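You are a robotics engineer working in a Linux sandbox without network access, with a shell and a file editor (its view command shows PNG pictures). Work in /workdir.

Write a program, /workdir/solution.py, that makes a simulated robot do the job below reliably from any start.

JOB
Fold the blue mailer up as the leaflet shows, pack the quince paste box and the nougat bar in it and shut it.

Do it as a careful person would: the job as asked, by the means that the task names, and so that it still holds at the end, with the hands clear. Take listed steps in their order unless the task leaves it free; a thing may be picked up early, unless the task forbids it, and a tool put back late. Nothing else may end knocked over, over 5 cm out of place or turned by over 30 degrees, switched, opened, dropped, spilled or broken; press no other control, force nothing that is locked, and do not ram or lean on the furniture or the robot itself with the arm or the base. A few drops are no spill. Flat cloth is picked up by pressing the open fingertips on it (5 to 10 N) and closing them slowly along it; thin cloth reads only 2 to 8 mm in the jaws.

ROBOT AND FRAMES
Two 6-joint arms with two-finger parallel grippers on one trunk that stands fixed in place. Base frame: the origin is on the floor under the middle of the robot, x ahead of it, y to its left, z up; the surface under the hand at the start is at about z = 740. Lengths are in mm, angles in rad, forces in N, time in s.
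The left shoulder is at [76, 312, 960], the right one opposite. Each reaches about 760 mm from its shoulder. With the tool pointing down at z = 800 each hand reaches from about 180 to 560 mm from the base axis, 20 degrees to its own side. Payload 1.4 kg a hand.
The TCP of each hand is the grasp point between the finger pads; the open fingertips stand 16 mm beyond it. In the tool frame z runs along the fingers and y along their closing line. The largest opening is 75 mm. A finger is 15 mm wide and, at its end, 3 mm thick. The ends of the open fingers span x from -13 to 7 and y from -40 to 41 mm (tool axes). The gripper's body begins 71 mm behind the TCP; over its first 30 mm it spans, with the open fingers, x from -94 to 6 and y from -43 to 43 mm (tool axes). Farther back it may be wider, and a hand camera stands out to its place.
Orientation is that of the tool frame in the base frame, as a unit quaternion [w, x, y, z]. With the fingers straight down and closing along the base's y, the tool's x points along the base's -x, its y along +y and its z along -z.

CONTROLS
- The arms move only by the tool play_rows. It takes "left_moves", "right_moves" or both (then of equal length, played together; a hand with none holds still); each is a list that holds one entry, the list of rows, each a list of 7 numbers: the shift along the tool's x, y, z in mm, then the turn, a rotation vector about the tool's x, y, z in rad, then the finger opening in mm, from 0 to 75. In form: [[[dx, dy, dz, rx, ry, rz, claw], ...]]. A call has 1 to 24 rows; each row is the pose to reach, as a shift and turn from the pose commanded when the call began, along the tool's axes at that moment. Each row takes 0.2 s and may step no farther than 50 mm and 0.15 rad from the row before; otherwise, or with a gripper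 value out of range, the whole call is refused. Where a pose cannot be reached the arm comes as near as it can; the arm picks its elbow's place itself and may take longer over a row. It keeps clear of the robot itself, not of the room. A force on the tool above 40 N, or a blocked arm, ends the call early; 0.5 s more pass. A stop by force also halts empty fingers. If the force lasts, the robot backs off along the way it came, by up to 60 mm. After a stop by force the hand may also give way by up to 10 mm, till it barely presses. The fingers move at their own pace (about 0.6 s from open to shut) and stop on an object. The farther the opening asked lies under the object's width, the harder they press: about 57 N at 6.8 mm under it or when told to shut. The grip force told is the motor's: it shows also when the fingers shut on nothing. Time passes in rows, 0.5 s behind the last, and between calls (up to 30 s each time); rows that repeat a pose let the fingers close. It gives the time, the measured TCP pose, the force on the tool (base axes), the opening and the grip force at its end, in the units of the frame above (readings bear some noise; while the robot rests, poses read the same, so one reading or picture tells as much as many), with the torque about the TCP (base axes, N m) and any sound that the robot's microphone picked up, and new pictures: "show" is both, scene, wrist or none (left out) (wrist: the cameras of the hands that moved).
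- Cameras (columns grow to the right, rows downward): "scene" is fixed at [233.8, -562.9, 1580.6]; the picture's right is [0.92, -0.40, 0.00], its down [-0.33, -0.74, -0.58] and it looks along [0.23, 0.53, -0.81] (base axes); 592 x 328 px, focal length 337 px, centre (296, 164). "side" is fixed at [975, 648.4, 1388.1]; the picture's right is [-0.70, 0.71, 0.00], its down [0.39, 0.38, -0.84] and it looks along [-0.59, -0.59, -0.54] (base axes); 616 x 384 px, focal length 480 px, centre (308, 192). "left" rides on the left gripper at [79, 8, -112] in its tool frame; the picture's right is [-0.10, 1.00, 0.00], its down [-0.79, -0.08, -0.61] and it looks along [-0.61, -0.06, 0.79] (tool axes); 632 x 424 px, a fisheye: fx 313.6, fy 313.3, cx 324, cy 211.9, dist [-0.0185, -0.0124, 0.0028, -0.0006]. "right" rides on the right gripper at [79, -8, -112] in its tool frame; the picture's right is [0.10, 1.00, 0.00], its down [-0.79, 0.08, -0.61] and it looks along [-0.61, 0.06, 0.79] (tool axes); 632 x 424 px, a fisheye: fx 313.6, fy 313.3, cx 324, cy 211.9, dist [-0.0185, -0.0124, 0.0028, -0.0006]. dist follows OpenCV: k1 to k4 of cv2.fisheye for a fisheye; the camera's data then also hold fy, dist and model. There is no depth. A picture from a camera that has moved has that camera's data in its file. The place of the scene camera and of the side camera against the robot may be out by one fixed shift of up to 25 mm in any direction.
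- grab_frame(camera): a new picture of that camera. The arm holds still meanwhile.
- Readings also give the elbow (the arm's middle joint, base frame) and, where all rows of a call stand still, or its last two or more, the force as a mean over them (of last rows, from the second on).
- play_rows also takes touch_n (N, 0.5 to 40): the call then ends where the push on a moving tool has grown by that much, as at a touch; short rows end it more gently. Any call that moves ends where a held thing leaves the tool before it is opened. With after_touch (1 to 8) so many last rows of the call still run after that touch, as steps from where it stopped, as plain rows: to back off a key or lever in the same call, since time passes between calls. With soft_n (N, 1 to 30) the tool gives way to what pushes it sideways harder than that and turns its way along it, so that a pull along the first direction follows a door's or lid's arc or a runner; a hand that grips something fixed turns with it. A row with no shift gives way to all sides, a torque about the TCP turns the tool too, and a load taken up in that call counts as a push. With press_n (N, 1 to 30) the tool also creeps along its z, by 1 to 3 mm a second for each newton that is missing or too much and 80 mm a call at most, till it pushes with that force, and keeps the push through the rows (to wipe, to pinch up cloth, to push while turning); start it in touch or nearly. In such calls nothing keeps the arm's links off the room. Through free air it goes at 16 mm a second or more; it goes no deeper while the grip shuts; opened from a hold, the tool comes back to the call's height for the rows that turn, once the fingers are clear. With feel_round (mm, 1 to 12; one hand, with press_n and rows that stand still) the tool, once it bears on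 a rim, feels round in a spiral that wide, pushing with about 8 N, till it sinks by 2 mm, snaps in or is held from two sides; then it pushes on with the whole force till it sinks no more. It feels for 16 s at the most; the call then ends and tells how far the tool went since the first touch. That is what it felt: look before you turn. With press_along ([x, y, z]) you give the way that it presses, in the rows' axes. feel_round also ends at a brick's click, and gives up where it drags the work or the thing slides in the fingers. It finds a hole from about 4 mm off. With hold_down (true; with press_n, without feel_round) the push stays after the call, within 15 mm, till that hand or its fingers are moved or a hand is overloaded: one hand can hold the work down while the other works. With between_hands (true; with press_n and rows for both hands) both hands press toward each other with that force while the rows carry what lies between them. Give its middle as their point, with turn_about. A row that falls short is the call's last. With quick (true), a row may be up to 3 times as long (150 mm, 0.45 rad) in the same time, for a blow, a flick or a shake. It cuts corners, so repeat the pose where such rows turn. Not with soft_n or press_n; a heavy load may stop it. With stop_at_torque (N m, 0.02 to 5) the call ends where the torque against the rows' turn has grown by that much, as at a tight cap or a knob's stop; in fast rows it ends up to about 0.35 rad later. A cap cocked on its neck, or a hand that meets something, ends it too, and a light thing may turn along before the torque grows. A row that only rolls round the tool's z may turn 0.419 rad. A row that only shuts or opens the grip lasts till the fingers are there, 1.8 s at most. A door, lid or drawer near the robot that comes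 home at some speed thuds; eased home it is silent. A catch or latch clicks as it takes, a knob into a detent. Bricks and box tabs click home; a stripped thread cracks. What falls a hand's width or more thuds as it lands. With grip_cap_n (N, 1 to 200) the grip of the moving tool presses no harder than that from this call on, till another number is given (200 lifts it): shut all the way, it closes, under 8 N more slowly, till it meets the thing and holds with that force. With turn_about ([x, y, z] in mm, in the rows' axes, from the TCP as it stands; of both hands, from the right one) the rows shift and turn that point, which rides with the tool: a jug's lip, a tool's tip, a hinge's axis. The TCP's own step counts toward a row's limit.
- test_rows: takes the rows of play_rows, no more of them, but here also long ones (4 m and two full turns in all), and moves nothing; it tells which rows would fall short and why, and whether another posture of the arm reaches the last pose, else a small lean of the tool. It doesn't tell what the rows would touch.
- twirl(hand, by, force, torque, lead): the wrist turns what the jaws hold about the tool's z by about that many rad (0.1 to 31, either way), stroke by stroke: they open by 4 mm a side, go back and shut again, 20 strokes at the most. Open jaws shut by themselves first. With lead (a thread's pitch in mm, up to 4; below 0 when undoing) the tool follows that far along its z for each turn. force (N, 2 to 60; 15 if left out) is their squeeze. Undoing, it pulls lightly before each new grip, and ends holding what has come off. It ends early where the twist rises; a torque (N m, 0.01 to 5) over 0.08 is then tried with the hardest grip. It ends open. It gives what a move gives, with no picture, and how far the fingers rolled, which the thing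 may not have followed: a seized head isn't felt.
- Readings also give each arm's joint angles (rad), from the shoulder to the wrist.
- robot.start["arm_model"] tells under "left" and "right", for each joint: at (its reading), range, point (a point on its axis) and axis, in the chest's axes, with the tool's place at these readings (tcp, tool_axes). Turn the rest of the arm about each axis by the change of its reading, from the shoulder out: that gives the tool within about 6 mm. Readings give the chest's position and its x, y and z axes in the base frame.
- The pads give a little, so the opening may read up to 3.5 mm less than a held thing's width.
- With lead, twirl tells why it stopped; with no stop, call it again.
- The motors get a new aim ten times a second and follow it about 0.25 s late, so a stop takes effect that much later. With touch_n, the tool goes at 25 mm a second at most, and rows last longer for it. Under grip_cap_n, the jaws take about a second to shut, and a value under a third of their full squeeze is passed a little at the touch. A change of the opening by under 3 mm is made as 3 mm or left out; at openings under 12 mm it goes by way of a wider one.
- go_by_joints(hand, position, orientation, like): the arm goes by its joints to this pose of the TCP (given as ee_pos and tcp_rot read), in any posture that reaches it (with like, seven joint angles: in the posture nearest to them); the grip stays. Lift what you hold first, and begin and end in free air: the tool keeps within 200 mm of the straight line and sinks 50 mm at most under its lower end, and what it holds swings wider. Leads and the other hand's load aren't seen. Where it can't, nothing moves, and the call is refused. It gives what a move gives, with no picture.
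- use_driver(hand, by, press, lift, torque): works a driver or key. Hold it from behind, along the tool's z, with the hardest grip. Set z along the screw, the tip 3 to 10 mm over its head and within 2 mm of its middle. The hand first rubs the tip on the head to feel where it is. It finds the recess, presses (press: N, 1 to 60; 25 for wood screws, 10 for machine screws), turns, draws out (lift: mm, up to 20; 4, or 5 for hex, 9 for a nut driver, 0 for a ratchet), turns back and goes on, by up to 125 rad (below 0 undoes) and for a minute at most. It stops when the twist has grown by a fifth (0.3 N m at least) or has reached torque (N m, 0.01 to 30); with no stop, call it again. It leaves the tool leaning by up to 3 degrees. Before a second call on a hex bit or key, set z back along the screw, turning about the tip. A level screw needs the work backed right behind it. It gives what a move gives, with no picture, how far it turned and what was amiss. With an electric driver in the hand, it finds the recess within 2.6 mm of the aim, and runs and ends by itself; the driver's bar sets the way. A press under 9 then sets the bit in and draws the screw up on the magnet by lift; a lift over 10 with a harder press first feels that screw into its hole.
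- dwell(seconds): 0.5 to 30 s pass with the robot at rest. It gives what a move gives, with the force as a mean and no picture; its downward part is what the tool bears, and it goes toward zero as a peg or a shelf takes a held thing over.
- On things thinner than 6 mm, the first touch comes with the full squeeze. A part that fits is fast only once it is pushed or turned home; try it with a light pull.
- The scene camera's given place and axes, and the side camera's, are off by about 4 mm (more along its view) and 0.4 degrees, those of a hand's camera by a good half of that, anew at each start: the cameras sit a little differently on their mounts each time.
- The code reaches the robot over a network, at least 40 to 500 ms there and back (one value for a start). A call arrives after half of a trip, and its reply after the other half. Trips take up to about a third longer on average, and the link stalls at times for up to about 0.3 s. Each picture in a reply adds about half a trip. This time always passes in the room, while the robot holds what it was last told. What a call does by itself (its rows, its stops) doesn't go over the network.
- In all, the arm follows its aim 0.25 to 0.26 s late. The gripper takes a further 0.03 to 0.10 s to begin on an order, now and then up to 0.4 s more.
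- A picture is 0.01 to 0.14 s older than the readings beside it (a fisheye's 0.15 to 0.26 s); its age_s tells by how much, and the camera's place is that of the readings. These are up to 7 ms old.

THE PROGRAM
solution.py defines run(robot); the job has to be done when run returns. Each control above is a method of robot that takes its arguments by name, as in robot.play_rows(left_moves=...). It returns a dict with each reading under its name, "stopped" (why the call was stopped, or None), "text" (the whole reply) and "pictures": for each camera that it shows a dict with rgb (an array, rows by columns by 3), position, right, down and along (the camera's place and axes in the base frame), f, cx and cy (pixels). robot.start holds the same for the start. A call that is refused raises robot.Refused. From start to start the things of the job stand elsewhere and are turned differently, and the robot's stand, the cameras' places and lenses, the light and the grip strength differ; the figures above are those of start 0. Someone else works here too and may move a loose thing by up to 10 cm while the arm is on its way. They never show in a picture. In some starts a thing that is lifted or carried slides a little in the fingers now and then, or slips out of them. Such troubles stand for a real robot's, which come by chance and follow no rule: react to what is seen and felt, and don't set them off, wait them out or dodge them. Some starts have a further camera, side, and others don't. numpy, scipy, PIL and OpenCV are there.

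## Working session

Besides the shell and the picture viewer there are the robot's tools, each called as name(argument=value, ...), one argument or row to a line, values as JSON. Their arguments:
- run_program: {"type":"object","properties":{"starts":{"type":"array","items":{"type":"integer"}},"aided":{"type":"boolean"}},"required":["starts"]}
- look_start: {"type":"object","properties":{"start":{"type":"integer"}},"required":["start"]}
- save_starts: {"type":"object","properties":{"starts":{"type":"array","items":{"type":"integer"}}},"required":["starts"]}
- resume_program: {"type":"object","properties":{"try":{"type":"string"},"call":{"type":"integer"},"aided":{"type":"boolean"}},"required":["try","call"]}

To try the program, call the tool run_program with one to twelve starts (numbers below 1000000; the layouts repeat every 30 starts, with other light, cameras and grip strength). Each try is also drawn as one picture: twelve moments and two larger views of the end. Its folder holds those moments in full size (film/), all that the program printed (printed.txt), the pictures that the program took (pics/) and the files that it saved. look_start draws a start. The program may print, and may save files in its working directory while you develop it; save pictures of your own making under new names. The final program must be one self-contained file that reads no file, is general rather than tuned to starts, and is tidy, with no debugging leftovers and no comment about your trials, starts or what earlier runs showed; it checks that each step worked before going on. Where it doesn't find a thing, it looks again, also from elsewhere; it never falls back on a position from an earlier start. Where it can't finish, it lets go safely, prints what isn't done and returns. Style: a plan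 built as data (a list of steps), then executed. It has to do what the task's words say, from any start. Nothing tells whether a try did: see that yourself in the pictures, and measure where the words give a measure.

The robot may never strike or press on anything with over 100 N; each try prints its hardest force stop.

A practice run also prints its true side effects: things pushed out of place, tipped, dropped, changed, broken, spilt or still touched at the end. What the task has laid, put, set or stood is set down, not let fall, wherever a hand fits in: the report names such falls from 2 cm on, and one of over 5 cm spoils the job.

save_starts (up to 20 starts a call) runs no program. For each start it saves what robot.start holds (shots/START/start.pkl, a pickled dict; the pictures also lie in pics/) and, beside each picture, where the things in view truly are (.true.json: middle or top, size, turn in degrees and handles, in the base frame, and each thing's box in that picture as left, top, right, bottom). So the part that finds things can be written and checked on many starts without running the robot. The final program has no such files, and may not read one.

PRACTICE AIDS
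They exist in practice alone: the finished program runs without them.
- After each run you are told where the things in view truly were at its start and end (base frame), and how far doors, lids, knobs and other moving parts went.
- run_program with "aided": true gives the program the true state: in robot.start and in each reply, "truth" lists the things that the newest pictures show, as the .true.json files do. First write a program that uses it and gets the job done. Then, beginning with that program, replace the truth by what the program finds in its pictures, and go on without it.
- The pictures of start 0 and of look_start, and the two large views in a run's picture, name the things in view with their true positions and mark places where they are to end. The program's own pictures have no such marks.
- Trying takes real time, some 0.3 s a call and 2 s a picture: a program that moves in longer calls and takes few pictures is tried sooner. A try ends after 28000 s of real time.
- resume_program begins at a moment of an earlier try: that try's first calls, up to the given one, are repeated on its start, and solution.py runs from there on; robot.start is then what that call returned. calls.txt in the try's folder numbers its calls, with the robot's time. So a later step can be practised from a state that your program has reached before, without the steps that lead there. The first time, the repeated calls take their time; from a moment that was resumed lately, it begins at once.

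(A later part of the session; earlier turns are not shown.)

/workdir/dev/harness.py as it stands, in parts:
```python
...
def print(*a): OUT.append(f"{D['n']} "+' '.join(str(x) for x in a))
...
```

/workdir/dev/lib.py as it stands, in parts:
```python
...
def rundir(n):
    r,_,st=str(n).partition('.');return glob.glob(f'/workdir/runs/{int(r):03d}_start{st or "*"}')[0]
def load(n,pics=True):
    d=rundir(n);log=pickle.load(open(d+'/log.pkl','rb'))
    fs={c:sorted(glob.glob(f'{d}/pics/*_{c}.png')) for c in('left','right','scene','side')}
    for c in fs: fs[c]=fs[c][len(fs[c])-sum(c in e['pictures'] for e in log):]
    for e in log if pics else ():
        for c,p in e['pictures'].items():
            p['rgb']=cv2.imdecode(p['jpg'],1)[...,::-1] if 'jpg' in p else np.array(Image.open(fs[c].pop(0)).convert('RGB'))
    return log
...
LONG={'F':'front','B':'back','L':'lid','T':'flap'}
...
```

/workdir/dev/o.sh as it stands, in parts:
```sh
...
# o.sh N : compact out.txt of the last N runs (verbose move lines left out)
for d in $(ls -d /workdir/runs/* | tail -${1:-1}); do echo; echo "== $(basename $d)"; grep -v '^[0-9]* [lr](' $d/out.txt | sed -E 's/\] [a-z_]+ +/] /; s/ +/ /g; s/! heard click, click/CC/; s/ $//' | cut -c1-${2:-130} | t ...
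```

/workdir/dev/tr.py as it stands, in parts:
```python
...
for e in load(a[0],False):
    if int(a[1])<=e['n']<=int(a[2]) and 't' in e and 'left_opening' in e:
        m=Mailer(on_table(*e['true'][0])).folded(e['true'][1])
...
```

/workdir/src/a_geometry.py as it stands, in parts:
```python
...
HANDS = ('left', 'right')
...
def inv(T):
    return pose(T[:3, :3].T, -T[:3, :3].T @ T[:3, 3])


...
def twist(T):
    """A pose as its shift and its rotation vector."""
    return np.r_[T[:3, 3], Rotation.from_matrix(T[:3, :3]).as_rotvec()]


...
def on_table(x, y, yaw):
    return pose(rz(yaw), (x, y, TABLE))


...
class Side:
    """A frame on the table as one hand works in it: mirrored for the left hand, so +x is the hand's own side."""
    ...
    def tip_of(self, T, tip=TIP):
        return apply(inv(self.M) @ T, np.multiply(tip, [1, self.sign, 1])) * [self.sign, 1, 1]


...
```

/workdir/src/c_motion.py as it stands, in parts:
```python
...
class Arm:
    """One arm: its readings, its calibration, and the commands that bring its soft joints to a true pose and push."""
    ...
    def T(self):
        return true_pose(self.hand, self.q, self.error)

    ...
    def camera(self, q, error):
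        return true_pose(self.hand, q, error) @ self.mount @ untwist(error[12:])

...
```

run_program(
  starts=[78,79,80,82,84,85,86,87],
  aided=true,
)

```text
start 78: the program ran to its end; ended at 895 s after 486 calls; force stops 0; side effects: pk box front is still touched; picture: runs/065_start78/film.png
truly, at the start (base frame, mm): blue mailer middle [434.0, -27.0, 741.0], turned -138.0 degrees; quince paste box middle [481.0, 300.0, 749.0], turned 3.0 degrees; blue mailer inside top [436.0, -30.0, 743.0], turned -138.0 degrees; nougat bar middle [400.0, -316.0, 748.0], turned 111.0 degrees; blue mailer right wall top middle [311.0, -137.0, 741.0], turned to 0.0 degrees (shut 90.0, open 0.0); blue mailer right inner wall middle [285.0, -160.0, 741.0], turned to 0.0 degrees (shut 90.0, open 0.0); blue mailer right outer wall middle [337.0, -114.0, 741.0], turned to -0.0 degrees (shut 90.0, open 0.0); blue mailer right front ear middle [284.0, -42.0, 741.0], turned to -0.0 degrees (shut 90.0, open 0.0); blue mailer right back ear middle [403.0, -175.0, 741.0], turned to 0.0 degrees (shut 90.0, open 0.0); blue mailer right lid wing middle [472.0, -235.0, 741.0], turned to 0.0 degrees (shut 90.0, open 0.0); blue mailer front wall middle [373.0, 40.0, 741.0], turned to 0.0 degrees (shut 90.0, open 0.0); blue mailer back wall middle [494.0, -95.0, 741.0], turned to -0.0 degrees (shut 90.0, open 0.0); blue mailer lid middle [553.0, -161.0, 741.0], turned to -0.0 degrees (shut 90.0, open 0.0); blue mailer left outer wall middle [531.0, 59.0, 741.0], turned to -0.0 degrees (shut 90.0, open 0.0); blue mailer left front ear middle [464.0, 120.0, 741.0], turned to -0.0 degrees (shut 90.0, open 0.0); blue mailer left back ear middle [583.0, -13.0, 741.0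], turned to 0.0 degrees (shut 90.0, open 0.0)
truly, at the end (base frame, mm): blue mailer middle [419.0, -13.0, 741.0], turned -93.0 degrees; quince paste box middle [414.0, 426.0, 749.0], turned -2.0 degrees; blue mailer inside top [423.0, -13.0, 743.0], turned -93.0 degrees; nougat bar middle [385.0, -452.0, 748.0], turned 117.0 degrees; blue mailer right front ear middle [380.0, -104.0, 772.0], turned to 93.6 degrees (shut 90.0, open 0.0); blue mailer front wall middle [359.0, -9.0, 773.0], turned to 88.7 degrees (shut 90.0, open 0.0); blue mailer right outer wall middle [411.0, -142.0, 742.0], turned to 0.2 degrees (shut 90.0, open 0.0); blue mailer right back ear middle [455.0, -111.0, 778.0], turned to 86.5 degrees (shut 90.0, open 0.0); blue mailer right wall top middle [409.0, -177.0, 742.0], turned to 0.1 degrees (shut 90.0, open 0.0); blue mailer back wall middle [486.0, -17.0, 772.0], turned to 74.2 degrees (shut 90.0, open 0.0); blue mailer right inner wall middle [407.0, -211.0, 742.0], turned to 0.0 degrees (shut 90.0, open 0.0); blue mailer right lid wing middle [501.0, -128.0, 859.0], turned to -3.7 degrees (shut 90.0, open 0.0); blue mailer lid middle [506.0, -18.0, 858.0], turned to 4.4 degrees (shut 90.0, open 0.0); blue mailer left front ear middle [361.0, 112.0, 772.0], turned to -13.2 degrees (shut 90.0, open 0.0); blue mailer left outer wall middle [427.0, 117.0, 742.0], turned to 0.1 degrees (shut 90.0, open 0.0); blue mailer left back ear middle [499.0, 103.0, 769.0], turned to -13.6 degrees (shut 90.0, open 0.0)
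truly, parts that move: blue mailer right wall top turns from 90 (shut) to 0 (open) degrees: 0 at the start, 0 to 0.1 on the way, 0.1 at the end; blue mailer right inner wall turns from 90 (shut) to 0 (open) degrees: 0 at the start, 0 to 0 on the way, 0 at the end; blue mailer right outer wall turns from 90 (shut) to 0 (open) degrees: -0 at the start, -0 to 5.9 on the way, 0.2 at the end; blue mailer right front ear turns from 90 (shut) to 0 (open) degrees: -0 at the start, -27.8 to 159.3 on the way, 93.6 at the end; blue mailer right back ear turns from 90 (shut) to 0 (open) degrees: 0 at the start, -24.7 to 147.8 on the way, 86.5 at the end; blue mailer right lid wing turns from 90 (shut) to 0 (open) degrees: 0 at the start, -25.4 to 31.7 on the way, -3.7 at the end; blue mailer front wall turns from 90 (shut) to 0 (open) degrees: 0 at the start, 0 to 148.3 on the way, 88.7 at the end; blue mailer back wall turns from 90 (shut) to 0 (open) degrees: -0 at the start, -0 to 146.5 on the way, 74.2 at the end

start 79: the program ran to its end; ended at 1857 s after 861 calls; force stops 0; side effects: none; picture: runs/065_start79/film.png
truly, at the start (base frame, mm): blue mailer middle [440.0, 105.0, 741.0], turned -27.0 degrees; quince paste box middle [286.0, 338.0, 749.0], turned -7.0 degrees; blue mailer inside top [442.0, 108.0, 743.0], turned -27.0 degrees; nougat bar middle [379.0, -235.0, 748.0], turned -46.0 degrees; blue mailer left wall top middle [293.0, 178.0, 741.0], turned to 0.0 degrees (shut 90.0, open 0.0); blue mailer left inner wall middle [262.0, 194.0, 741.0], turned to 0.0 degrees (shut 90.0, open 0.0); blue mailer left outer wall middle [324.0, 163.0, 741.0], turned to -0.0 degrees (shut 90.0, open 0.0); blue mailer left front ear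 middle [292.0, 79.0, 741.0], turned to -0.0 degrees (shut 90.0, open 0.0); blue mailer front wall middle [400.0, 24.0, 741.0], turned to 0.0 degrees (shut 90.0, open 0.0); blue mailer left back ear middle [372.0, 239.0, 741.0], turned to 0.0 degrees (shut 90.0, open 0.0); blue mailer back wall middle [481.0, 186.0, 741.0], turned to -0.0 degrees (shut 90.0, open 0.0); blue mailer left lid wing middle [422.0, 315.0, 741.0], turned to 0.0 degrees (shut 90.0, open 0.0); blue mailer right front ear middle [509.0, -29.0, 741.0], turned to -0.0 degrees (shut 90.0, open 0.0); blue mailer lid middle [521.0, 265.0, 741.0], turned to -0.0 degrees (shut 90.0, open 0.0); blue mailer right outer wall middle [557.0, 47.0, 741.0], turned to -0.0 degrees (shut 90.0, open 0.0); blue mailer right back ear middle [589.0, 130.0, 741.0], turned to 0.0 degrees (shut 90.0, open 0.0)
truly, at the end (base frame, mm): blue mailer middle [452.0, 20.0, 741.0], turned -51.0 degrees; quince paste box middle [458.0, 34.0, 752.0], turned -51.0 degrees; blue mailer inside top [456.0, 22.0, 743.0], turned -51.0 degrees; nougat bar middle [461.0, 17.0, 770.0], turned 129.0 degrees; blue mailer left wall top middle [392.0, 93.0, 805.0], turned to 81.9 degrees (shut 90.0, open 0.0); blue mailer left back ear middle [417.0, 114.0, 771.0], turned to 89.5 degrees (shut 90.0, open 0.0); blue mailer left outer wall middle [390.0, 96.0, 773.0], turned to 89.6 degrees (shut 90.0, open 0.0); blue mailer left lid wing middle [398.0, 87.0, 779.0], turned to 92.4 degrees (shut 90.0, open 0.0); blue mailer left inner wall middle [394.0, 90.0, 774.0], turned to 97.4 degrees (shut 90.0, open 0.0); blue mailer left front ear middle [366.0, 72.0, 772.0], turned to 89.5 degrees (shut 90.0, open 0.0); blue mailer right front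 ear middle [487.0, -75.0, 772.0], turned to 89.5 degrees (shut 90.0, open 0.0); blue mailer right wall top middle [513.0, -54.0, 805.0], turned to 80.7 degrees (shut 90.0, open 0.0); blue mailer front wall middle [407.0, -18.0, 773.0], turned to 89.3 degrees (shut 90.0, open 0.0); blue mailer tuck flap middle [409.0, -16.0, 772.0], turned to 88.2 degrees (shut 90.0, open 0.0); blue mailer right lid wing middle [509.0, -47.0, 779.0], turned to 89.1 degrees (shut 90.0, open 0.0); blue mailer right outer wall middle [515.0, -56.0, 773.0], turned to 89.6 degrees (shut 90.0, open 0.0)
truly, parts that move: blue mailer left wall top turns from 90 (shut) to 0 (open) degrees: 0 at the start, 0 to 99.4 on the way, 81.9 at the end; blue mailer left inner wall turns from 90 (shut) to 0 (open) degrees: 0 at the start, 0 to 106.2 on the way, 97.4 at the end; blue mailer left outer wall turns from 90 (shut) to 0 (open) degrees: -0 at the start, -0 to 90.5 on the way, 89.6 at the end; blue mailer left front ear turns from 90 (shut) to 0 (open) degrees: -0 at the start, -27.8 to 156.8 on the way, 89.5 at the end; blue mailer front wall turns from 90 (shut) to 0 (open) degrees: 0 at the start, 0 to 148 on the way, 89.3 at the end; blue mailer left back ear turns from 90 (shut) to 0 (open) degrees: 0 at the start, -24.6 to 157.7 on the way, 89.5 at the end; blue mailer back wall turns from 90 (shut) to 0 (open) degrees: -0 at the start, -0 to 146.4 on the way, 91 at the end; blue mailer left lid wing turns from 90 (shut) to 0 (open) degrees: 0 at the start, 0 to 155 on the way, 92.4 at the end

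start 80: the program ran to its end; ended at 1616 s after 802 calls; force stops 0; side effects: none; picture: runs/065_start80/film.png
truly, at the start (base frame, mm): blue mailer middle [466.0, 149.0, 741.0], turned -143.0 degrees; quince paste box middle [590.0, 392.0, 749.0], turned -113.0 degrees; blue mailer inside top [469.0, 146.0, 743.0], turned -143.0 degrees; nougat bar middle [429.0, -284.0, 748.0], turned 94.0 degrees; blue mailer left front ear middle [509.0, 294.0, 741.0], turned to -0.0 degrees (shut 90.0, open 0.0); blue mailer front wall middle [412.0, 221.0, 741.0], turned to 0.0 degrees (shut 90.0, open 0.0)
truly, at the end (base frame, mm): blue mailer middle [459.0, 17.0, 741.0], turned -50.0 degrees; quince paste box middle [458.0, 24.0, 752.0], turned 127.0 degrees; blue mailer inside top [462.0, 20.0, 743.0], turned -50.0 degrees; nougat bar middle [473.0, 13.0, 770.0], turned -52.0 degrees; blue mailer left wall top middle [398.0, 90.0, 805.0], turned to 81.4 degrees (shut 90.0, open 0.0); blue mailer left back ear middle [422.0, 110.0, 771.0], turned to 89.5 degrees (shut 90.0, open 0.0); blue mailer left outer wall middle [395.0, 92.0, 773.0], turned to 89.6 degrees (shut 90.0, open 0.0); blue mailer left lid wing middle [405.0, 83.0, 779.0], turned to 93.9 degrees (shut 90.0, open 0.0); blue mailer left inner wall middle [400.0, 87.0, 775.0], turned to 97.8 degrees (shut 90.0, open 0.0); blue mailer left front ear middle [372.0, 68.0, 772.0], turned to 89.5 degrees (shut 90.0, open 0.0); blue mailer right front ear middle [496.0, -77.0, 772.0], turned to 89.5 degrees (shut 90.0, open 0.0); blue mailer right wall top middle [521.0, -55.0, 805.0], turned to 80.7 degrees (shut 90.0, open 0.0); blue mailer front wall middle [414.0, -21.0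, 773.0], turned to 89.3 degrees (shut 90.0, open 0.0); blue mailer lid middle [460.0, 18.0, 802.0], turned to 91.5 degrees (shut 90.0, open 0.0); blue mailer tuck flap middle [416.0, -19.0, 772.0], turned to 88.1 degrees (shut 90.0, open 0.0); blue mailer right lid wing middle [515.0, -47.0, 779.0], turned to 95.5 degrees (shut 90.0, open 0.0)
truly, parts that move: blue mailer left front ear turns from 90 (shut) to 0 (open) degrees: -0 at the start, -27.6 to 159.5 on the way, 89.5 at the end; blue mailer front wall turns from 90 (shut) to 0 (open) degrees: 0 at the start, 0 to 147.7 on the way, 89.3 at the end; blue mailer right front ear turns from 90 (shut) to 0 (open) degrees: -0 at the start, -27.6 to 156.5 on the way, 89.5 at the end; blue mailer right outer wall turns from 90 (shut) to 0 (open) degrees: -0 at the start, -0 to 90.4 on the way, 89.6 at the end; blue mailer right wall top turns from 90 (shut) to 0 (open) degrees: -0 at the start, -0 to 99.8 on the way, 80.7 at the end; blue mailer left outer wall turns from 90 (shut) to 0 (open) degrees: -0 at the start, -0 to 90.5 on the way, 89.6 at the end; blue mailer right inner wall turns from 90 (shut) to 0 (open) degrees: 0 at the start, 0 to 105.3 on the way, 98.6 at the end; blue mailer left wall top turns from 90 (shut) to 0 (open) degrees: 0 at the start, 0 to 98.9 on the way, 81.4 at the end

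start 82: the program ran to its end; ended at 1816 s after 829 calls; force stops 0; side effects: none; picture: runs/065_start82/film.png
truly, at the start (base frame, mm): blue mailer middle [451.0, -90.0, 741.0], turned -45.0 degrees; quince paste box middle [420.0, 171.0, 749.0], turned 92.0 degrees; blue mailer inside top [454.0, -87.0, 743.0], turned -45.0 degrees; nougat bar middle [299.0, -350.0, 748.0], turned 133.0 degrees; blue mailer right front ear middle [473.0, -239.0, 741.0], turned to -0.0 degrees (shut 90.0, open 0.0); blue mailer front wall middle [387.0, -154.0, 741.0], turned to 0.0 degrees (shut 90.0, open 0.0); blue mailer right outer wall middle [543.0, -182.0, 741.0], turned to -0.0 degrees (shut 90.0, open 0.0); blue mailer right wall top middle [567.0, -206.0, 741.0], turned to 0.0 degrees (shut 90.0, open 0.0); blue mailer right inner wall middle [592.0, -231.0, 741.0], turned to 0.0 degrees (shut 90.0, open 0.0); blue mailer left front ear middle [302.0, -67.0, 741.0], turned to -0.0 degrees (shut 90.0, open 0.0); blue mailer right back ear middle [600.0, -112.0, 741.0], turned to 0.0 degrees (shut 90.0, open 0.0); blue mailer left outer wall middle [359.0, 2.0, 741.0], turned to -0.0 degrees (shut 90.0, open 0.0); blue mailer back wall middle [515.0, -26.0, 741.0], turned to -0.0 degrees (shut 90.0, open 0.0); blue mailer left wall top middle [334.0, 27.0, 741.0], turned to 0.0 degrees (shut 90.0, open 0.0); blue mailer left inner wall middle [310.0, 51.0, 741.0], turned to 0.0 degrees (shut 90.0, open 0.0); blue mailer left back ear middle [428.0, 59.0, 741.0], turned to 0.0 degrees (shut 90.0, open 0.0)
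truly, at the end (base frame, mm): blue mailer middle [441.0, 2.0, 741.0], turned -52.0 degrees; quince paste box middle [437.0, 14.0, 752.0], turned -54.0 degrees; nougat bar middle [453.0, 8.0, 770.0], turned -53.0 degrees; blue mailer left wall top middle [382.0, 77.0, 805.0], turned to 81.8 degrees (shut 90.0, open 0.0); blue mailer left back ear middle [407.0, 97.0, 771.0], turned to 89.5 degrees (shut 90.0, open 0.0); blue mailer left outer wall middle [380.0, 80.0, 773.0], turned to 89.6 degrees (shut 90.0, open 0.0); blue mailer left lid wing middle [387.0, 72.0, 779.0], turned to 89.1 degrees (shut 90.0, open 0.0); blue mailer left inner wall middle [384.0, 74.0, 774.0], turned to 97.5 degrees (shut 90.0, open 0.0); blue mailer left front ear middle [356.0, 57.0, 772.0], turned to 89.5 degrees (shut 90.0, open 0.0); blue mailer right front ear middle [473.0, -93.0, 772.0], turned to 89.5 degrees (shut 90.0, open 0.0); blue mailer right wall top middle [500.0, -72.0, 805.0], turned to 80.7 degrees (shut 90.0, open 0.0); blue mailer front wall middle [394.0, -34.0, 773.0], turned to 89.3 degrees (shut 90.0, open 0.0); blue mailer tuck flap middle [396.0, -32.0, 772.0], turned to 88.4 degrees (shut 90.0, open 0.0); blue mailer right lid wing middle [495.0, -66.0, 779.0], turned to 89.1 degrees (shut 90.0, open 0.0); blue mailer lid middle [441.0, 3.0, 802.0], turned to 91.2 degrees (shut 90.0, open 0.0); blue mailer right outer wall middle [502.0, -75.0, 773.0], turned to 89.6 degrees (shut 90.0, open 0.0)
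truly, parts that move: blue mailer right front ear turns from 90 (shut) to 0 (open) degrees: -0 at the start, -27.8 to 156.8 on the way, 89.5 at the end; blue mailer front wall turns from 90 (shut) to 0 (open) degrees: 0 at the start, 0 to 148.2 on the way, 89.3 at the end; blue mailer right outer wall turns from 90 (shut) to 0 (open) degrees: -0 at the start, -0 to 90.4 on the way, 89.6 at the end; blue mailer right wall top turns from 90 (shut) to 0 (open) degrees: 0 at the start, 0 to 99.7 on the way, 80.7 at the end; blue mailer right inner wall turns from 90 (shut) to 0 (open) degrees: 0 at the start, 0 to 107.9 on the way, 98.6 at the end; blue mailer left front ear turns from 90 (shut) to 0 (open) degrees: -0 at the start, -27.8 to 156.1 on the way, 89.5 at the end; blue mailer right back ear turns from 90 (shut) to 0 (open) degrees: 0 at the start, -22.1 to 155.2 on the way, 89.5 at the end; blue mailer left outer wall turns from 90 (shut) to 0 (open) degrees: -0 at the start, -0 to 90.5 on the way, 89.6 at the end

start 84: the program ran to its end; ended at 1600 s after 785 calls; force stops 0; side effects: none; picture: runs/065_start84/film.png
truly, at the start (base frame, mm): blue mailer middle [427.0, 46.0, 741.0], turned -111.0 degrees; quince paste box middle [568.0, 336.0, 749.0], turned -138.0 degrees; blue mailer inside top [430.0, 45.0, 743.0], turned -111.0 degrees; nougat bar middle [484.0, -269.0, 748.0], turned 175.0 degrees; blue mailer right inner wall middle [354.0, -139.0, 741.0], turned to 0.0 degrees (shut 90.0, open 0.0); blue mailer right wall top middle [367.0, -107.0, 741.0], turned to 0.0 degrees (shut 90.0, open 0.0); blue mailer right outer wall middle [379.0, -75.0, 741.0], turned to -0.0 degrees (shut 90.0, open 0.0); blue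 mailer right front ear middle [300.0, -34.0, 741.0], turned to -0.0 degrees (shut 90.0, open 0.0); blue mailer right back ear middle [466.0, -99.0, 741.0], turned to 0.0 degrees (shut 90.0, open 0.0); blue mailer front wall middle [343.0, 79.0, 741.0], turned to 0.0 degrees (shut 90.0, open 0.0); blue mailer back wall middle [511.0, 13.0, 741.0], turned to -0.0 degrees (shut 90.0, open 0.0); blue mailer right lid wing middle [554.0, -122.0, 741.0], turned to 0.0 degrees (shut 90.0, open 0.0); blue mailer lid middle [594.0, -19.0, 741.0], turned to -0.0 degrees (shut 90.0, open 0.0); blue mailer left front ear middle [388.0, 192.0, 741.0], turned to -0.0 degrees (shut 90.0, open 0.0); blue mailer left outer wall middle [474.0, 167.0, 741.0], turned to -0.0 degrees (shut 90.0, open 0.0); blue mailer left back ear middle [554.0, 127.0, 741.0], turned to 0.0 degrees (shut 90.0, open 0.0)
truly, at the end (base frame, mm): blue mailer middle [454.0, 0.0, 741.0], turned -53.0 degrees; quince paste box middle [452.0, 12.0, 752.0], turned 127.0 degrees; blue mailer inside top [458.0, 3.0, 743.0], turned -53.0 degrees; nougat bar middle [461.0, -2.0, 770.0], turned -55.0 degrees; blue mailer left wall top middle [398.0, 77.0, 805.0], turned to 81.9 degrees (shut 90.0, open 0.0); blue mailer left back ear middle [423.0, 96.0, 771.0], turned to 89.5 degrees (shut 90.0, open 0.0); blue mailer left outer wall middle [396.0, 80.0, 773.0], turned to 89.6 degrees (shut 90.0, open 0.0); blue mailer left lid wing middle [403.0, 71.0, 779.0], turned to 89.4 degrees (shut 90.0, open 0.0); blue mailer left inner wall middle [400.0, 74.0, 774.0], turned to 97.4 degrees (shut 90.0, open 0.0); blue mailer left front ear middle [371.0, 57.0, 772.0], turned to 89.5 degrees (shut 90.0, open 0.0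); blue mailer right front ear middle [485.0, -96.0, 772.0], turned to 89.5 degrees (shut 90.0, open 0.0); blue mailer right wall top middle [511.0, -76.0, 805.0], turned to 81.6 degrees (shut 90.0, open 0.0); blue mailer front wall middle [407.0, -35.0, 773.0], turned to 89.2 degrees (shut 90.0, open 0.0); blue mailer tuck flap middle [409.0, -33.0, 772.0], turned to 88.5 degrees (shut 90.0, open 0.0); blue mailer right lid wing middle [507.0, -69.0, 779.0], turned to 89.1 degrees (shut 90.0, open 0.0); blue mailer right outer wall middle [513.0, -79.0, 773.0], turned to 89.6 degrees (shut 90.0, open 0.0)
truly, parts that move: blue mailer right inner wall turns from 90 (shut) to 0 (open) degrees: 0 at the start, 0 to 108.6 on the way, 97.7 at the end; blue mailer right wall top turns from 90 (shut) to 0 (open) degrees: 0 at the start, 0 to 99.8 on the way, 81.6 at the end; blue mailer right outer wall turns from 90 (shut) to 0 (open) degrees: -0 at the start, -0 to 90.4 on the way, 89.6 at the end; blue mailer right front ear turns from 90 (shut) to 0 (open) degrees: -0 at the start, -27.8 to 154.8 on the way, 89.5 at the end; blue mailer right back ear turns from 90 (shut) to 0 (open) degrees: 0 at the start, -21 to 153.7 on the way, 89.5 at the end; blue mailer front wall turns from 90 (shut) to 0 (open) degrees: 0 at the start, 0 to 148.2 on the way, 89.2 at the end; blue mailer back wall turns from 90 (shut) to 0 (open) degrees: -0 at the start, -0 to 145.1 on the way, 91.2 at the end; blue mailer right lid wing turns from 90 (shut) to 0 (open) degrees: 0 at the start, -25.7 to 141.8 on the way, 89.1 at the end

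start 85: the program ran to its end; ended at 1597 s after 842 calls; force stops 1, the hardest at 41 N; side effects: none; picture: runs/065_start85/film.png
truly, at the start (base frame, mm): blue mailer middle [297.0, 87.0, 741.0], turned -68.0 degrees; quince paste box middle [282.0, 394.0, 749.0], turned 164.0 degrees; blue mailer inside top [301.0, 88.0, 743.0], turned -68.0 degrees; nougat bar middle [528.0, -174.0, 748.0], turned -73.0 degrees; blue mailer left back ear middle [334.0, 233.0, 741.0], turned to 0.0 degrees (shut 90.0, open 0.0); blue mailer left wall top middle [235.0, 240.0, 741.0], turned to 0.0 degrees (shut 90.0, open 0.0); blue mailer left inner wall middle [222.0, 271.0, 741.0], turned to 0.0 degrees (shut 90.0, open 0.0); blue mailer left outer wall middle [248.0, 207.0, 741.0], turned to -0.0 degrees (shut 90.0, open 0.0); blue mailer left lid wing middle [422.0, 257.0, 741.0], turned to 0.0 degrees (shut 90.0, open 0.0); blue mailer left front ear middle [169.0, 165.0, 741.0], turned to -0.0 degrees (shut 90.0, open 0.0); blue mailer back wall middle [381.0, 121.0, 741.0], turned to -0.0 degrees (shut 90.0, open 0.0); blue mailer lid middle [463.0, 155.0, 741.0], turned to -0.0 degrees (shut 90.0, open 0.0); blue mailer front wall middle [214.0, 53.0, 741.0], turned to 0.0 degrees (shut 90.0, open 0.0); blue mailer tuck flap middle [542.0, 187.0, 741.0], turned to -0.0 degrees (shut 90.0, open 0.0); blue mailer right back ear middle [426.0, 8.0, 741.0], turned to 0.0 degrees (shut 90.0, open 0.0); blue mailer right lid wing middle [506.0, 53.0, 741.0], turned to 0.0 degrees (shut 90.0, open 0.0)
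truly, at the end (base frame, mm): blue mailer middle [454.0, 21.0, 741.0], turned -50.0 degrees; quince paste box middle [450.0, 29.0, 752.0], turned 129.0 degrees; blue mailer left wall top middle [392.0, 94.0, 805.0], turned to 82.0 degrees (shut 90.0, open 0.0); blue mailer left back ear middle [416.0, 114.0, 771.0], turned to 89.5 degrees (shut 90.0, open 0.0); blue mailer left outer wall middle [390.0, 96.0, 773.0], turned to 89.6 degrees (shut 90.0, open 0.0); blue mailer left lid wing middle [398.0, 87.0, 779.0], turned to 92.3 degrees (shut 90.0, open 0.0); blue mailer left inner wall middle [394.0, 91.0, 774.0], turned to 97.2 degrees (shut 90.0, open 0.0); blue mailer right front ear middle [490.0, -73.0, 772.0], turned to 89.5 degrees (shut 90.0, open 0.0); blue mailer right wall top middle [515.0, -51.0, 805.0], turned to 80.7 degrees (shut 90.0, open 0.0); blue mailer front wall middle [408.0, -17.0, 773.0], turned to 89.2 degrees (shut 90.0, open 0.0); blue mailer tuck flap middle [411.0, -15.0, 772.0], turned to 88.5 degrees (shut 90.0, open 0.0); blue mailer lid middle [454.0, 21.0, 802.0], turned to 91.1 degrees (shut 90.0, open 0.0); blue mailer right lid wing middle [509.0, -43.0, 779.0], turned to 95.3 degrees (shut 90.0, open 0.0); blue mailer right outer wall middle [517.0, -54.0, 773.0], turned to 89.6 degrees (shut 90.0, open 0.0); blue mailer right inner wall middle [513.0, -48.0, 775.0], turned to 98.5 degrees (shut 90.0, open 0.0); blue mailer back wall middle [498.0, 59.0, 773.0], turned to 91.2 degrees (shut 90.0, open 0.0)
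truly, parts that move: blue mailer left back ear turns from 90 (shut) to 0 (open) degrees: 0 at the start, -20.7 to 156.5 on the way, 89.5 at the end; blue mailer left wall top turns from 90 (shut) to 0 (open) degrees: 0 at the start, 0 to 99.5 on the way, 82 at the end; blue mailer left inner wall turns from 90 (shut) to 0 (open) degrees: 0 at the start, 0 to 106.6 on the way, 97.2 at the end; blue mailer left outer wall turns from 90 (shut) to 0 (open) degrees: -0 at the start, -0 to 90.5 on the way, 89.6 at the end; blue mailer left lid wing turns from 90 (shut) to 0 (open) degrees: 0 at the start, 0 to 155 on the way, 92.3 at the end; blue mailer left front ear turns from 90 (shut) to 0 (open) degrees: -0 at the start, -27.8 to 158.3 on the way, 89.5 at the end; blue mailer back wall turns from 90 (shut) to 0 (open) degrees: -0 at the start, -0 to 145 on the way, 91.2 at the end; blue mailer lid turns from 90 (shut) to 0 (open) degrees: -0 at the start, -0.3 to 91.1 on the way, 91.1 at the end

start 86: the program ran to its end; ended at 1698 s after 861 calls; force stops 0; side effects: none; picture: runs/065_start86/film.png
truly, at the start (base frame, mm): blue mailer middle [427.0, -43.0, 741.0], turned 26.0 degrees; quince paste box middle [502.0, 350.0, 749.0], turned 71.0 degrees; blue mailer inside top [425.0, -39.0, 743.0], turned 26.0 degrees; nougat bar middle [488.0, -278.0, 748.0], turned -97.0 degrees; blue mailer left front ear middle [356.0, -176.0, 741.0], turned to -0.0 degrees (shut 90.0, open 0.0); blue mailer lid middle [348.0, 119.0, 741.0], turned to -0.0 degrees (shut 90.0, open 0.0); blue mailer left lid wing middle [249.0, 71.0, 741.0], turned to 0.0 degrees (shut 90.0, open 0.0); blue mailer tuck flap middle [311.0, 196.0, 741.0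], turned to -0.0 degrees (shut 90.0, open 0.0); blue mailer left outer wall middle [310.0, -99.0, 741.0], turned to -0.0 degrees (shut 90.0, open 0.0); blue mailer left wall top middle [278.0, -115.0, 741.0], turned to -0.0 degrees (shut 90.0, open 0.0); blue mailer back wall middle [387.0, 39.0, 741.0], turned to -0.0 degrees (shut 90.0, open 0.0); blue mailer left inner wall middle [247.0, -129.0, 741.0], turned to -0.0 degrees (shut 90.0, open 0.0); blue mailer left back ear middle [279.0, -15.0, 741.0], turned to 0.0 degrees (shut 90.0, open 0.0); blue mailer front wall middle [466.0, -124.0, 741.0], turned to 0.0 degrees (shut 90.0, open 0.0); blue mailer right lid wing middle [448.0, 168.0, 741.0], turned to 0.0 degrees (shut 90.0, open 0.0); blue mailer right back ear middle [497.0, 90.0, 741.0], turned to 0.0 degrees (shut 90.0, open 0.0)
truly, at the end (base frame, mm): blue mailer middle [450.0, 13.0, 741.0], turned -52.0 degrees; quince paste box middle [447.0, 22.0, 752.0], turned -54.0 degrees; blue mailer inside top [453.0, 16.0, 743.0], turned -52.0 degrees; nougat bar middle [466.0, 7.0, 770.0], turned 124.0 degrees; blue mailer left wall top middle [392.0, 89.0, 805.0], turned to 81.8 degrees (shut 90.0, open 0.0); blue mailer left back ear middle [417.0, 108.0, 771.0], turned to 89.5 degrees (shut 90.0, open 0.0); blue mailer left outer wall middle [390.0, 91.0, 773.0], turned to 89.6 degrees (shut 90.0, open 0.0); blue mailer left inner wall middle [394.0, 86.0, 774.0], turned to 97.5 degrees (shut 90.0, open 0.0); blue mailer left lid wing middle [398.0, 81.0, 779.0], turned to 94.3 degrees (shut 90.0, open 0.0); blue mailer right front ear middle [481.0, -82.0, 772.0], turned to 89.5 degrees (shut 90.0, open 0.0); blue mailer right wall top middle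 [508.0, -62.0, 805.0], turned to 82.1 degrees (shut 90.0, open 0.0); blue mailer front wall middle [403.0, -23.0, 773.0], turned to 89.2 degrees (shut 90.0, open 0.0); blue mailer tuck flap middle [405.0, -21.0, 772.0], turned to 88.4 degrees (shut 90.0, open 0.0); blue mailer right lid wing middle [502.0, -54.0, 779.0], turned to 92.9 degrees (shut 90.0, open 0.0); blue mailer right outer wall middle [510.0, -65.0, 773.0], turned to 89.6 degrees (shut 90.0, open 0.0); blue mailer right inner wall middle [505.0, -59.0, 774.0], turned to 97.2 degrees (shut 90.0, open 0.0)
truly, parts that move: blue mailer left front ear turns from 90 (shut) to 0 (open) degrees: -0 at the start, -27.3 to 156.3 on the way, 89.5 at the end; blue mailer lid turns from 90 (shut) to 0 (open) degrees: -0 at the start, -6.5 to 91.2 on the way, 91.2 at the end; blue mailer left lid wing turns from 90 (shut) to 0 (open) degrees: 0 at the start, 0 to 158.1 on the way, 94.3 at the end; blue mailer tuck flap turns from 90 (shut) to 0 (open) degrees: -0 at the start, -0 to 114.7 on the way, 88.4 at the end; blue mailer left outer wall turns from 90 (shut) to 0 (open) degrees: -0 at the start, -0 to 90.5 on the way, 89.6 at the end; blue mailer left wall top turns from 90 (shut) to 0 (open) degrees: -0 at the start, -0 to 99.3 on the way, 81.8 at the end; blue mailer back wall turns from 90 (shut) to 0 (open) degrees: -0 at the start, -0 to 146.7 on the way, 91.1 at the end; blue mailer left inner wall turns from 90 (shut) to 0 (open) degrees: -0 at the start, -0 to 111.5 on the way, 97.5 at the end

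start 87: the program ran to its end; ended at 1475 s after 814 calls; force stops 1, the hardest at 40 N; side effects: none; picture: runs/065_start87/film.png
truly, at the start (base frame, mm): blue mailer middle [456.0, 166.0, 741.0], turned -57.0 degrees; quince paste box middle [524.0, 519.0, 749.0], turned -50.0 degrees; blue mailer inside top [459.0, 168.0, 743.0], turned -57.0 degrees; nougat bar middle [654.0, -172.0, 748.0], turned -153.0 degrees; blue mailer left inner wall middle [348.0, 334.0, 741.0], turned to 0.0 degrees (shut 90.0, open 0.0); blue mailer left wall top middle [367.0, 305.0, 741.0], turned to 0.0 degrees (shut 90.0, open 0.0); blue mailer left outer wall middle [386.0, 276.0, 741.0], turned to -0.0 degrees (shut 90.0, open 0.0); blue mailer left front ear middle [315.0, 220.0, 741.0], turned to -0.0 degrees (shut 90.0, open 0.0); blue mailer left back ear middle [465.0, 316.0, 741.0], turned to 0.0 degrees (shut 90.0, open 0.0)
truly, at the end (base frame, mm): blue mailer middle [455.0, 20.0, 741.0], turned -51.0 degrees; quince paste box middle [452.0, 33.0, 752.0], turned 127.0 degrees; blue mailer inside top [458.0, 22.0, 743.0], turned -51.0 degrees; nougat bar middle [473.0, 21.0, 770.0], turned -53.0 degrees; blue mailer left wall top middle [395.0, 94.0, 805.0], turned to 81.8 degrees (shut 90.0, open 0.0); blue mailer left back ear middle [421.0, 114.0, 771.0], turned to 89.5 degrees (shut 90.0, open 0.0); blue mailer left outer wall middle [393.0, 97.0, 773.0], turned to 89.6 degrees (shut 90.0, open 0.0); blue mailer left lid wing middle [402.0, 87.0, 779.0], turned to 93.4 degrees (shut 90.0, open 0.0); blue mailer left inner wall middle [398.0, 91.0, 774.0], turned to 97.5 degrees (shut 90.0, open 0.0); blue mailer left front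 ear middle [370.0, 73.0, 772.0], turned to 89.5 degrees (shut 90.0, open 0.0); blue mailer right front ear middle [489.0, -75.0, 772.0], turned to 89.5 degrees (shut 90.0, open 0.0); blue mailer right wall top middle [515.0, -54.0, 805.0], turned to 81.2 degrees (shut 90.0, open 0.0); blue mailer front wall middle [409.0, -17.0, 773.0], turned to 89.2 degrees (shut 90.0, open 0.0); blue mailer tuck flap middle [411.0, -16.0, 772.0], turned to 88.4 degrees (shut 90.0, open 0.0); blue mailer lid middle [455.0, 20.0, 802.0], turned to 91.1 degrees (shut 90.0, open 0.0); blue mailer right lid wing middle [510.0, -48.0, 779.0], turned to 89.1 degrees (shut 90.0, open 0.0)
truly, parts that move: blue mailer left inner wall turns from 90 (shut) to 0 (open) degrees: 0 at the start, 0 to 109.4 on the way, 97.5 at the end; blue mailer left wall top turns from 90 (shut) to 0 (open) degrees: 0 at the start, 0 to 99.6 on the way, 81.8 at the end; blue mailer left outer wall turns from 90 (shut) to 0 (open) degrees: -0 at the start, -0 to 90.5 on the way, 89.6 at the end; blue mailer left front ear turns from 90 (shut) to 0 (open) degrees: -0 at the start, -27.8 to 155.1 on the way, 89.5 at the end; blue mailer left back ear turns from 90 (shut) to 0 (open) degrees: 0 at the start, -24 to 156.6 on the way, 89.5 at the end; blue mailer front wall turns from 90 (shut) to 0 (open) degrees: 0 at the start, 0 to 148.2 on the way, 89.2 at the end; blue mailer back wall turns from 90 (shut) to 0 (open) degrees: -0 at the start, -0 to 146.2 on the way, 91.2 at the end; blue mailer left lid wing turns from 90 (shut) to 0 (open) degrees: 0 at the start, 0 to 156.8 on the way, 93.4 at the end
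```

```bash
cd /workdir/dev; cp -r ../src ../src_065
for d in ../runs/065*; do echo "== $d"; grep -v '^[0-9]* [lr](' $d/out.txt | grep -v 'heard\|held thing\|END' | grep -Ev '\] [a-z_]+ *$' | sed -E 's/\] [a-z_]+ +/] /; s/ +/ /g; s/ $//; s/ [lr][fb]e-[0-9]+//g; s/misfit//' | grep -Ev '\[(0|13|14|7)\]' | cut -c1-130 | tr '\n' ';'; echo; done
```

```text
== ../runs/065_start78
18 bad sighting left;25 bad sighting left;78 quince err (10,1,1);81 quince err (10,1,-2);142 bad sighting left;160 bad sighting left;198 [5]  3.5 41.1 err (0.5,0.4,-0.0);247 [6] F36;308 ROOM -1 right (50,15,148,-31,74,-79) (312,5,829);311 look (-2,-1,0) rbe0/-6;332 [8] rW-4 B87 L4;336 look (-5,0,0);369 [9] rbe87 B77;393 look (0,-3,0) F83/90 rfe101/94;393 [10] rfe94;486 [11] FAILED B74;486 t=895 real=1652;
== ../runs/065_start79
210 [5]  2.8 9.7 err (-1.3,-1.9,-0.5);272 [6] F36;333 ROOM -2 right (51,15,149,-33,78,-75) (311,1,829);336 look (-2,4,0) rbe1/-11;348 ROOM 1 right (50,14,149,-33,76,-73) (314,-1,832);357 [8] B87 rW-8;394 [9] B67 rbe90;422 [10] rfe92;465 [11] lbe93;489 [12] lfe93;607 pack the quince paste box: the quince paste box slipped out of the fingers;745 [17] lW93;786 [18] rW86;861 look (0,-1,0) T74/88;861 t=1856 real=3405;
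== ../runs/065_start80
74 nougat err (4,-10,-1);78 quince err (12,4,-1);215 [5]  2.4 4.5 err (0.6,0.5,-0.1);264 [6] F35;325 ROOM 0 right (51,15,148,-33,79,-74) (315,1,829);328 look (-1,2,0)/-10;349 [8] rW-8 B86;386 [9] B75 rbe90;414 [10] rfe92;452 look (-1,-4,0);452 [11] lbe95;456 look (-1,-4,0);476 [12] lfe93;667 look (0,-4,0);671 look (0,-4,0);691 look (0,-4,0);691 [17] lW94;728 [18] rW96;763 look (-1,1,0) T50/57;802 t=1615 real=2994;
== ../runs/065_start82
212 [5]  2.4 5.5 err (2.0,-0.7,-0.3);285 [6] F37;346 ROOM 1 right (50,16,147,-31,75,-78) (317,5,829);349 look (1,-1,0) rbe1/-10;370 [8] B86 rW-6;407 [9] B67 rbe91;435 [10] rfe92;478 [11] lbe91 B69;502 look (-2,-1,0) F82/89;502 [12] lfe92;716 [17] lW86;757 [18] rW85;829 look (-1,0,0) T74/88;829 t=1815 real=3374;
== ../runs/065_start84
196 [5]  2.1 4.4 err (0.8,-1.1,0.0);245 [6] F36;309 look (0,0,0) rbe0/-7;330 [8] rW-4 B87 L7;367 [9] rbe90 B68;395 look (0,-1,0) F80/90;395 [10] rfe90;438 look (2,-5,1);438 [11] lbe94;442 look (2,-5,1);462 [12] lfe93;512 look (4,0,0);589 [15] L5;636 [16] F91 B90;666 ROOM 1 left (-48,-6,157,-30,70,-8) (324,80,879);672 look (1,-2,0) lW99/90;672 [17] lW90;713 [18] rW84;785 look (0,-1,0) T73/88;785 t=1599 real=3082;
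== ../runs/065_start85
23 ROOM 0 left (-14,4,155,-13,122,-35) (288,128,828);117 ROOM -8 left (-23,-1,160,1,115,48) (246,179,785);121 ! stopped the force on t;121 lay the blank out: the move ended early: stopped in row 15 (left hand): the force on the tool passed its limit at 41 N (the re;122 ROOM -9 left (-23,2,160,-3,115,48) (246,179,777);123 ROOM -5 left (-24,3,157,-1,115,46) (249,171,778);124 ROOM -4 left (-18,-9,156,16,117,52) (244,193,815);137 ROOM -5 left (-29,2,157,-2,112,41) (251,152,785);142 ROOM -5 left (-29,10,158,-12,112,41) (251,152,760);230 [5]  2.4 7.0 err (-0.2,0.3,-0.1);279 [6] F35;343 look (-2,1,0) rbe1/-6;364 [8] B87 L8 rW-4;401 [9] B65 rbe91;429 [10] rfe92;472 [11] lbe92 B73;496 [12] lfe93;621 [15] L6;685 look (0,-4,0);699 ROOM 0 left (-49,-6,157,-29,69,-9) (325,80,881);705 [17] lW92;771 [18] L4 rW96;842 look (-1,-2,0) T74/88;842 t=1597 real=3166;
== ../runs/065_start86
140 ROOM 1 right (19,11,156,-3,62,-52) (255,-182,758);239 [5]  2.6 4.8 err (1.6,0.2,-0.1);288 [6] F35;349 ROOM -2 right (52,15,149,-33,80,-73) (312,0,829);352 look (0,4,0) rbe0/-10;364 ROOM 1 right (50,14,149,-34,78,-72) (314,-1,832);373 [8] rW-9 B87;410 [9] B68 rbe90;438 look (1,-1,0) F80/89;438 [10] rfe90;481 [11] B73 lbe92;509 [12] lfe92;641 [15] F90;724 [17] lW94;790 [18] rW93;861 look (1,0,0) T73/88;861 t=1697 real=3405;
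== ../runs/065_start87
119 ROOM -9 right (35,84,14,57,70,-36) (544,75,785);122 look (3,4,1);124 ! stopped the force on t;124 lay the blank out: the move ended early: stopped in row 3 (left hand): the force on the tool passed its limit at 40 N (the rea;125 ROOM -9 right (35,84,14,56,70,-36) (544,75,781);219 [5]  2.4 5.6 err (0.1,-0.2,-0.3);268 [6] F35;332 look (-2,0,0) rbe1/-8;353 [8] B86 rW-6;390 [9] B65 rbe88;418 look (0,0,0) F81/88;418 [10] rfe90;461 [11] lbe92 B67;489 [12] lfe91;620 [15] F90;702 [17] lW94;743 [18] rW84;814 look (0,-1,0) T73/88;814 t=1475 real=2929;
```

```bash
cd /workdir/dev; sed -n '/\[10\]/,$p' ../runs/065_start78/out.txt | cut -c1-150; grep '\[0\]' ../runs/065_start{78,85,87}/out.txt; cat > l5.py <<'E'
from lib import *
r,a,b=sys.argv[1],int(sys.argv[2]),int(sys.argv[3])
for e in load(r,False):
    if a<=e['n']<=b and 'left_opening' in e:
        M=on_table(*e['true'][0])
        print(e['n'],*[f"{h[0]}{np.round(Side(h,M).tip_of(e['T'][h])).astype(int).tolist()} F{np.round(e[h+'_contact_force']).astype(int).tolist()}".replace(', ',',') for h in sys.argv[4].split(',')],*[f"{k}{e['true'][1].get(LONG[k],0):.0f}/{e['belief'][2][LONG[k]]:.0f}" for k in sys.argv[5:]])
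E
python3 l5.py 65.78 408 430 left lbe B; python3 l5.py 65.87 119 125 left,right;  python3 l5.py 65.85 117 122 left,right
python3 - <<'E'
from lib import *
ck=pickle.load(open(rundir('65.78')+'/ck.pkl','rb'))
for k in(1,6):
  for h in HANDS: e=ck[k]['arms'][h]['error'];print(k,h,np.degrees(e[:6]),e[6:9],np.degrees(e[9:12]),e[12:15],np.degrees(e[15:]))
E
```

```text
393 [10] fold_ear  rfe94 
486 [11] fold_ear FAILED B74 lbe-14 
486 t=895 real=1652
../runs/065_start78/out.txt:54 [0] calibrate   misfit 2.9 40.4 err (-13.2,11.3,1.6)
../runs/065_start85/out.txt:52 [0] calibrate   misfit 1.9 5.8 err (1.2,-8.8,-1.5)
../runs/065_start87/out.txt:54 [0] calibrate   misfit 1.8 4.0 err (2.0,-9.1,-0.7)
408 l[256,-55,263] F[0,0,0] lbe-12/-13 B77/79
411 l[198,86,63] F[-1,-1,1] lbe-12/-13 B77/78
412 l[138,85,25] F[0,5,4] lbe-25/-13 B69/78
413 l[143,54,15] F[1,0,-1] lbe-11/-13 B65/78
414 l[138,34,20] F[1,1,-1] lbe-11/-13 B65/78
415 l[122,25,24] F[2,1,-1] lbe-11/-13 B65/78
416 l[107,22,24] F[1,0,0] lbe-11/-13 B65/78
417 l[98,23,24] F[1,0,-1] lbe-11/-13 B65/78
418 l[84,29,23] F[0,1,1] lbe-11/-13 B65/78
419 l[69,34,22] F[-1,0,1] lbe-11/-13 B65/78
420 l[61,38,20] F[-1,1,2] lbe-11/-13 B65/78
421 l[63,37,17] F[-1,0,1] lbe-11/-13 B65/78
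422 l[63,37,17] F[-1,1,1] lbe-11/-13 B65/78
423 l[113,31,26] F[-1,0,2] lbe-11/92 B65/78
424 l[110,27,25] F[0,0,-1] lbe-11/92 B65/78
425 l[158,-1,61] F[2,0,-1] lbe-11/92 B65/78
426 l[228,1,92] F[0,0,-2] lbe-11/92 B65/78
427 l[255,-61,261] F[-1,1,-1] lbe-11/92 B65/78
428 l[257,-61,261] F[1,0,-1] lbe-11/92 B65/78
429 l[257,-62,261] F[0,0,-2] lbe-11/92 B65/78
119 l[110,6,28] F[0,0,1] r[106,37,29] F[-2,-1,-1]
120 l[112,7,28] F[-1,0,0] r[108,27,26] F[-1,-2,1]
123 l[84,-21,5] F[0,4,8] r[138,-27,5] F[2,3,7]
124 l[86,-20,6] F[0,0,0] r[131,-21,7] F[0,0,1]
125 l[89,-15,5] F[0,-1,1] r[127,-20,9] F[0,0,1]
117 l[115,-24,26] F[0,1,0] r[105,49,28] F[-2,0,0]
118 l[108,-17,28] F[0,1,2] r[106,53,29] F[0,-1,1]
121 l[112,-20,6] F[0,0,-1] r[105,55,12] F[0,0,1]
122 l[113,-20,6] F[1,0,0] r[102,56,13] F[0,-2,1]
1 left [ 1.  -0.  -0.6  7.7 -1.5  0.9] [ 4.  -2.7 -3.9] [ 0.9 -0.9  0.3] [ 2.2 -3.   3.9] [ 0.2 -0.1 -0.1]
1 right [ 1.6  0.1  0.4 -0.6  0.7 -0.4] [-4.   2.7 -0.9] [ 0.1 -1.3  0.4] [ 0.2  2.9 -0.3] [-0.1  0.3  0.2]
6 left [ 1.2 -0.8 -0.1  7.6 -1.5  1.2] [ 4.2 -3.1 -4.5] [ 0.8 -0.5  0.3] [ 1.9 -5.1  5.2] [ 0.1 -0.1 -0.1]
6 right [ 1.6 -0.   0.2 -0.4  0.7 -0.5] [-4.2  3.1 -1.4] [ 0.1 -1.2  0.4] [ 0.8  2.7 -0.2] [-0.1  0.2  0.1]
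```

```bash
cd /workdir/dev; cat > l6.py <<'E'
from lib import *
for r in sys.argv[1:]:
    ck=pickle.load(open(rundir(r)+'/ck.pkl','rb'))[6];J=ck['job']
    for i,(h,q,pl,seen,W) in enumerate(J['sightings']):
        a=Arm.__new__(Arm);a.__dict__.update(ck['arms'][h]);C=on_table(*J['sighted_at'][pl])@seen
        res=twist(inv(C)@a.camera(q,a.error));m=np.linalg.norm(W@res)
        if m>7: print(r,i,h,f'm{m:.0f}',np.degrees(q).round(),res[:3],np.degrees(res[3:]),'sd',np.sqrt(np.diag(np.linalg.inv(W.T@W)))[:3],C[:3,3].round())
E
python3 l6.py 65.78 62.71 65.79 65.85; python3 - <<'E'
from lib import *
E=[]
for d in sorted(glob.glob('/workdir/runs/06[0125]*')):
    ck=pickle.load(open(d+'/ck.pkl','rb'))
    if 6 in ck: E+=[ck[6]['arms'][h]['error'] for h in HANDS]
E=np.array(E);E[:,[0,1,2,3,4,5,9,10,11,15,16,17]]*=57.3
np.set_printoptions(precision=2);print(len(E));print(E.std(0));print(abs(E).max(0))
E
```

```text
65.78 3 left m41 [-38.  65.  38.  64.  74. -69.] [-9.7  6.7 18.8] [-0.4  0.   0.1] sd [1.3 1.1 0.7] [369. -53. 908.]
65.78 5 left m19 [-19.  50.  67.  45. 141.  96.] [10.5 -3.1  0.6] [ 0.5 -0.2  0.2] sd [0.9 0.6 0.6] [574. 174. 883.]
65.78 15 left m17 [ -37.   47.   67.   61.   93. -105.] [-8.1  1.7  6. ] [-0.1  0.2 -0. ] sd [1.8 1.2 0.8] [368. -84. 970.]
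65.78 22 left m18 [-32.  48.  66.  53. 120.  98.] [ 7.2 -4.7 -1.2] [ 0.3 -0.1  0.1] sd [0.6 0.6 0.5] [537. 109. 914.]
62.71 2 left m12 [-47.  64.  42.  71.  53. -74.] [-3.8  2.7  6.6] [ 0.3  0.4 -0. ] sd [1.2 0.7 0.6] [344. -65. 879.]
62.71 19 left m28 [-26.  63.  56.  43. 133. -10.] [ 7.3 11.5  3.6] [-0.2 -0.1 -0. ] sd [0.7 0.6 0.5] [400.  91. 889.]
65.79 9 right m10 [ 27.  62.  40.  63.  70. -54.] [-6.  -0.8 -0.2] [0.1 0.2 0.2] sd [0.7 0.7 0.5] [ 527. -174.  918.]
52
[0.8  0.34 0.28 2.41 1.38 2.12 2.37 1.92 1.86 0.18 0.28 0.2  1.43 1.5  2.7  0.15 0.13 0.13]
[2.08 0.85 0.68 7.64 2.89 4.46 6.1  3.9  6.58 0.8  1.95 0.52 2.76 5.08 7.07 0.42 0.32 0.31]
```

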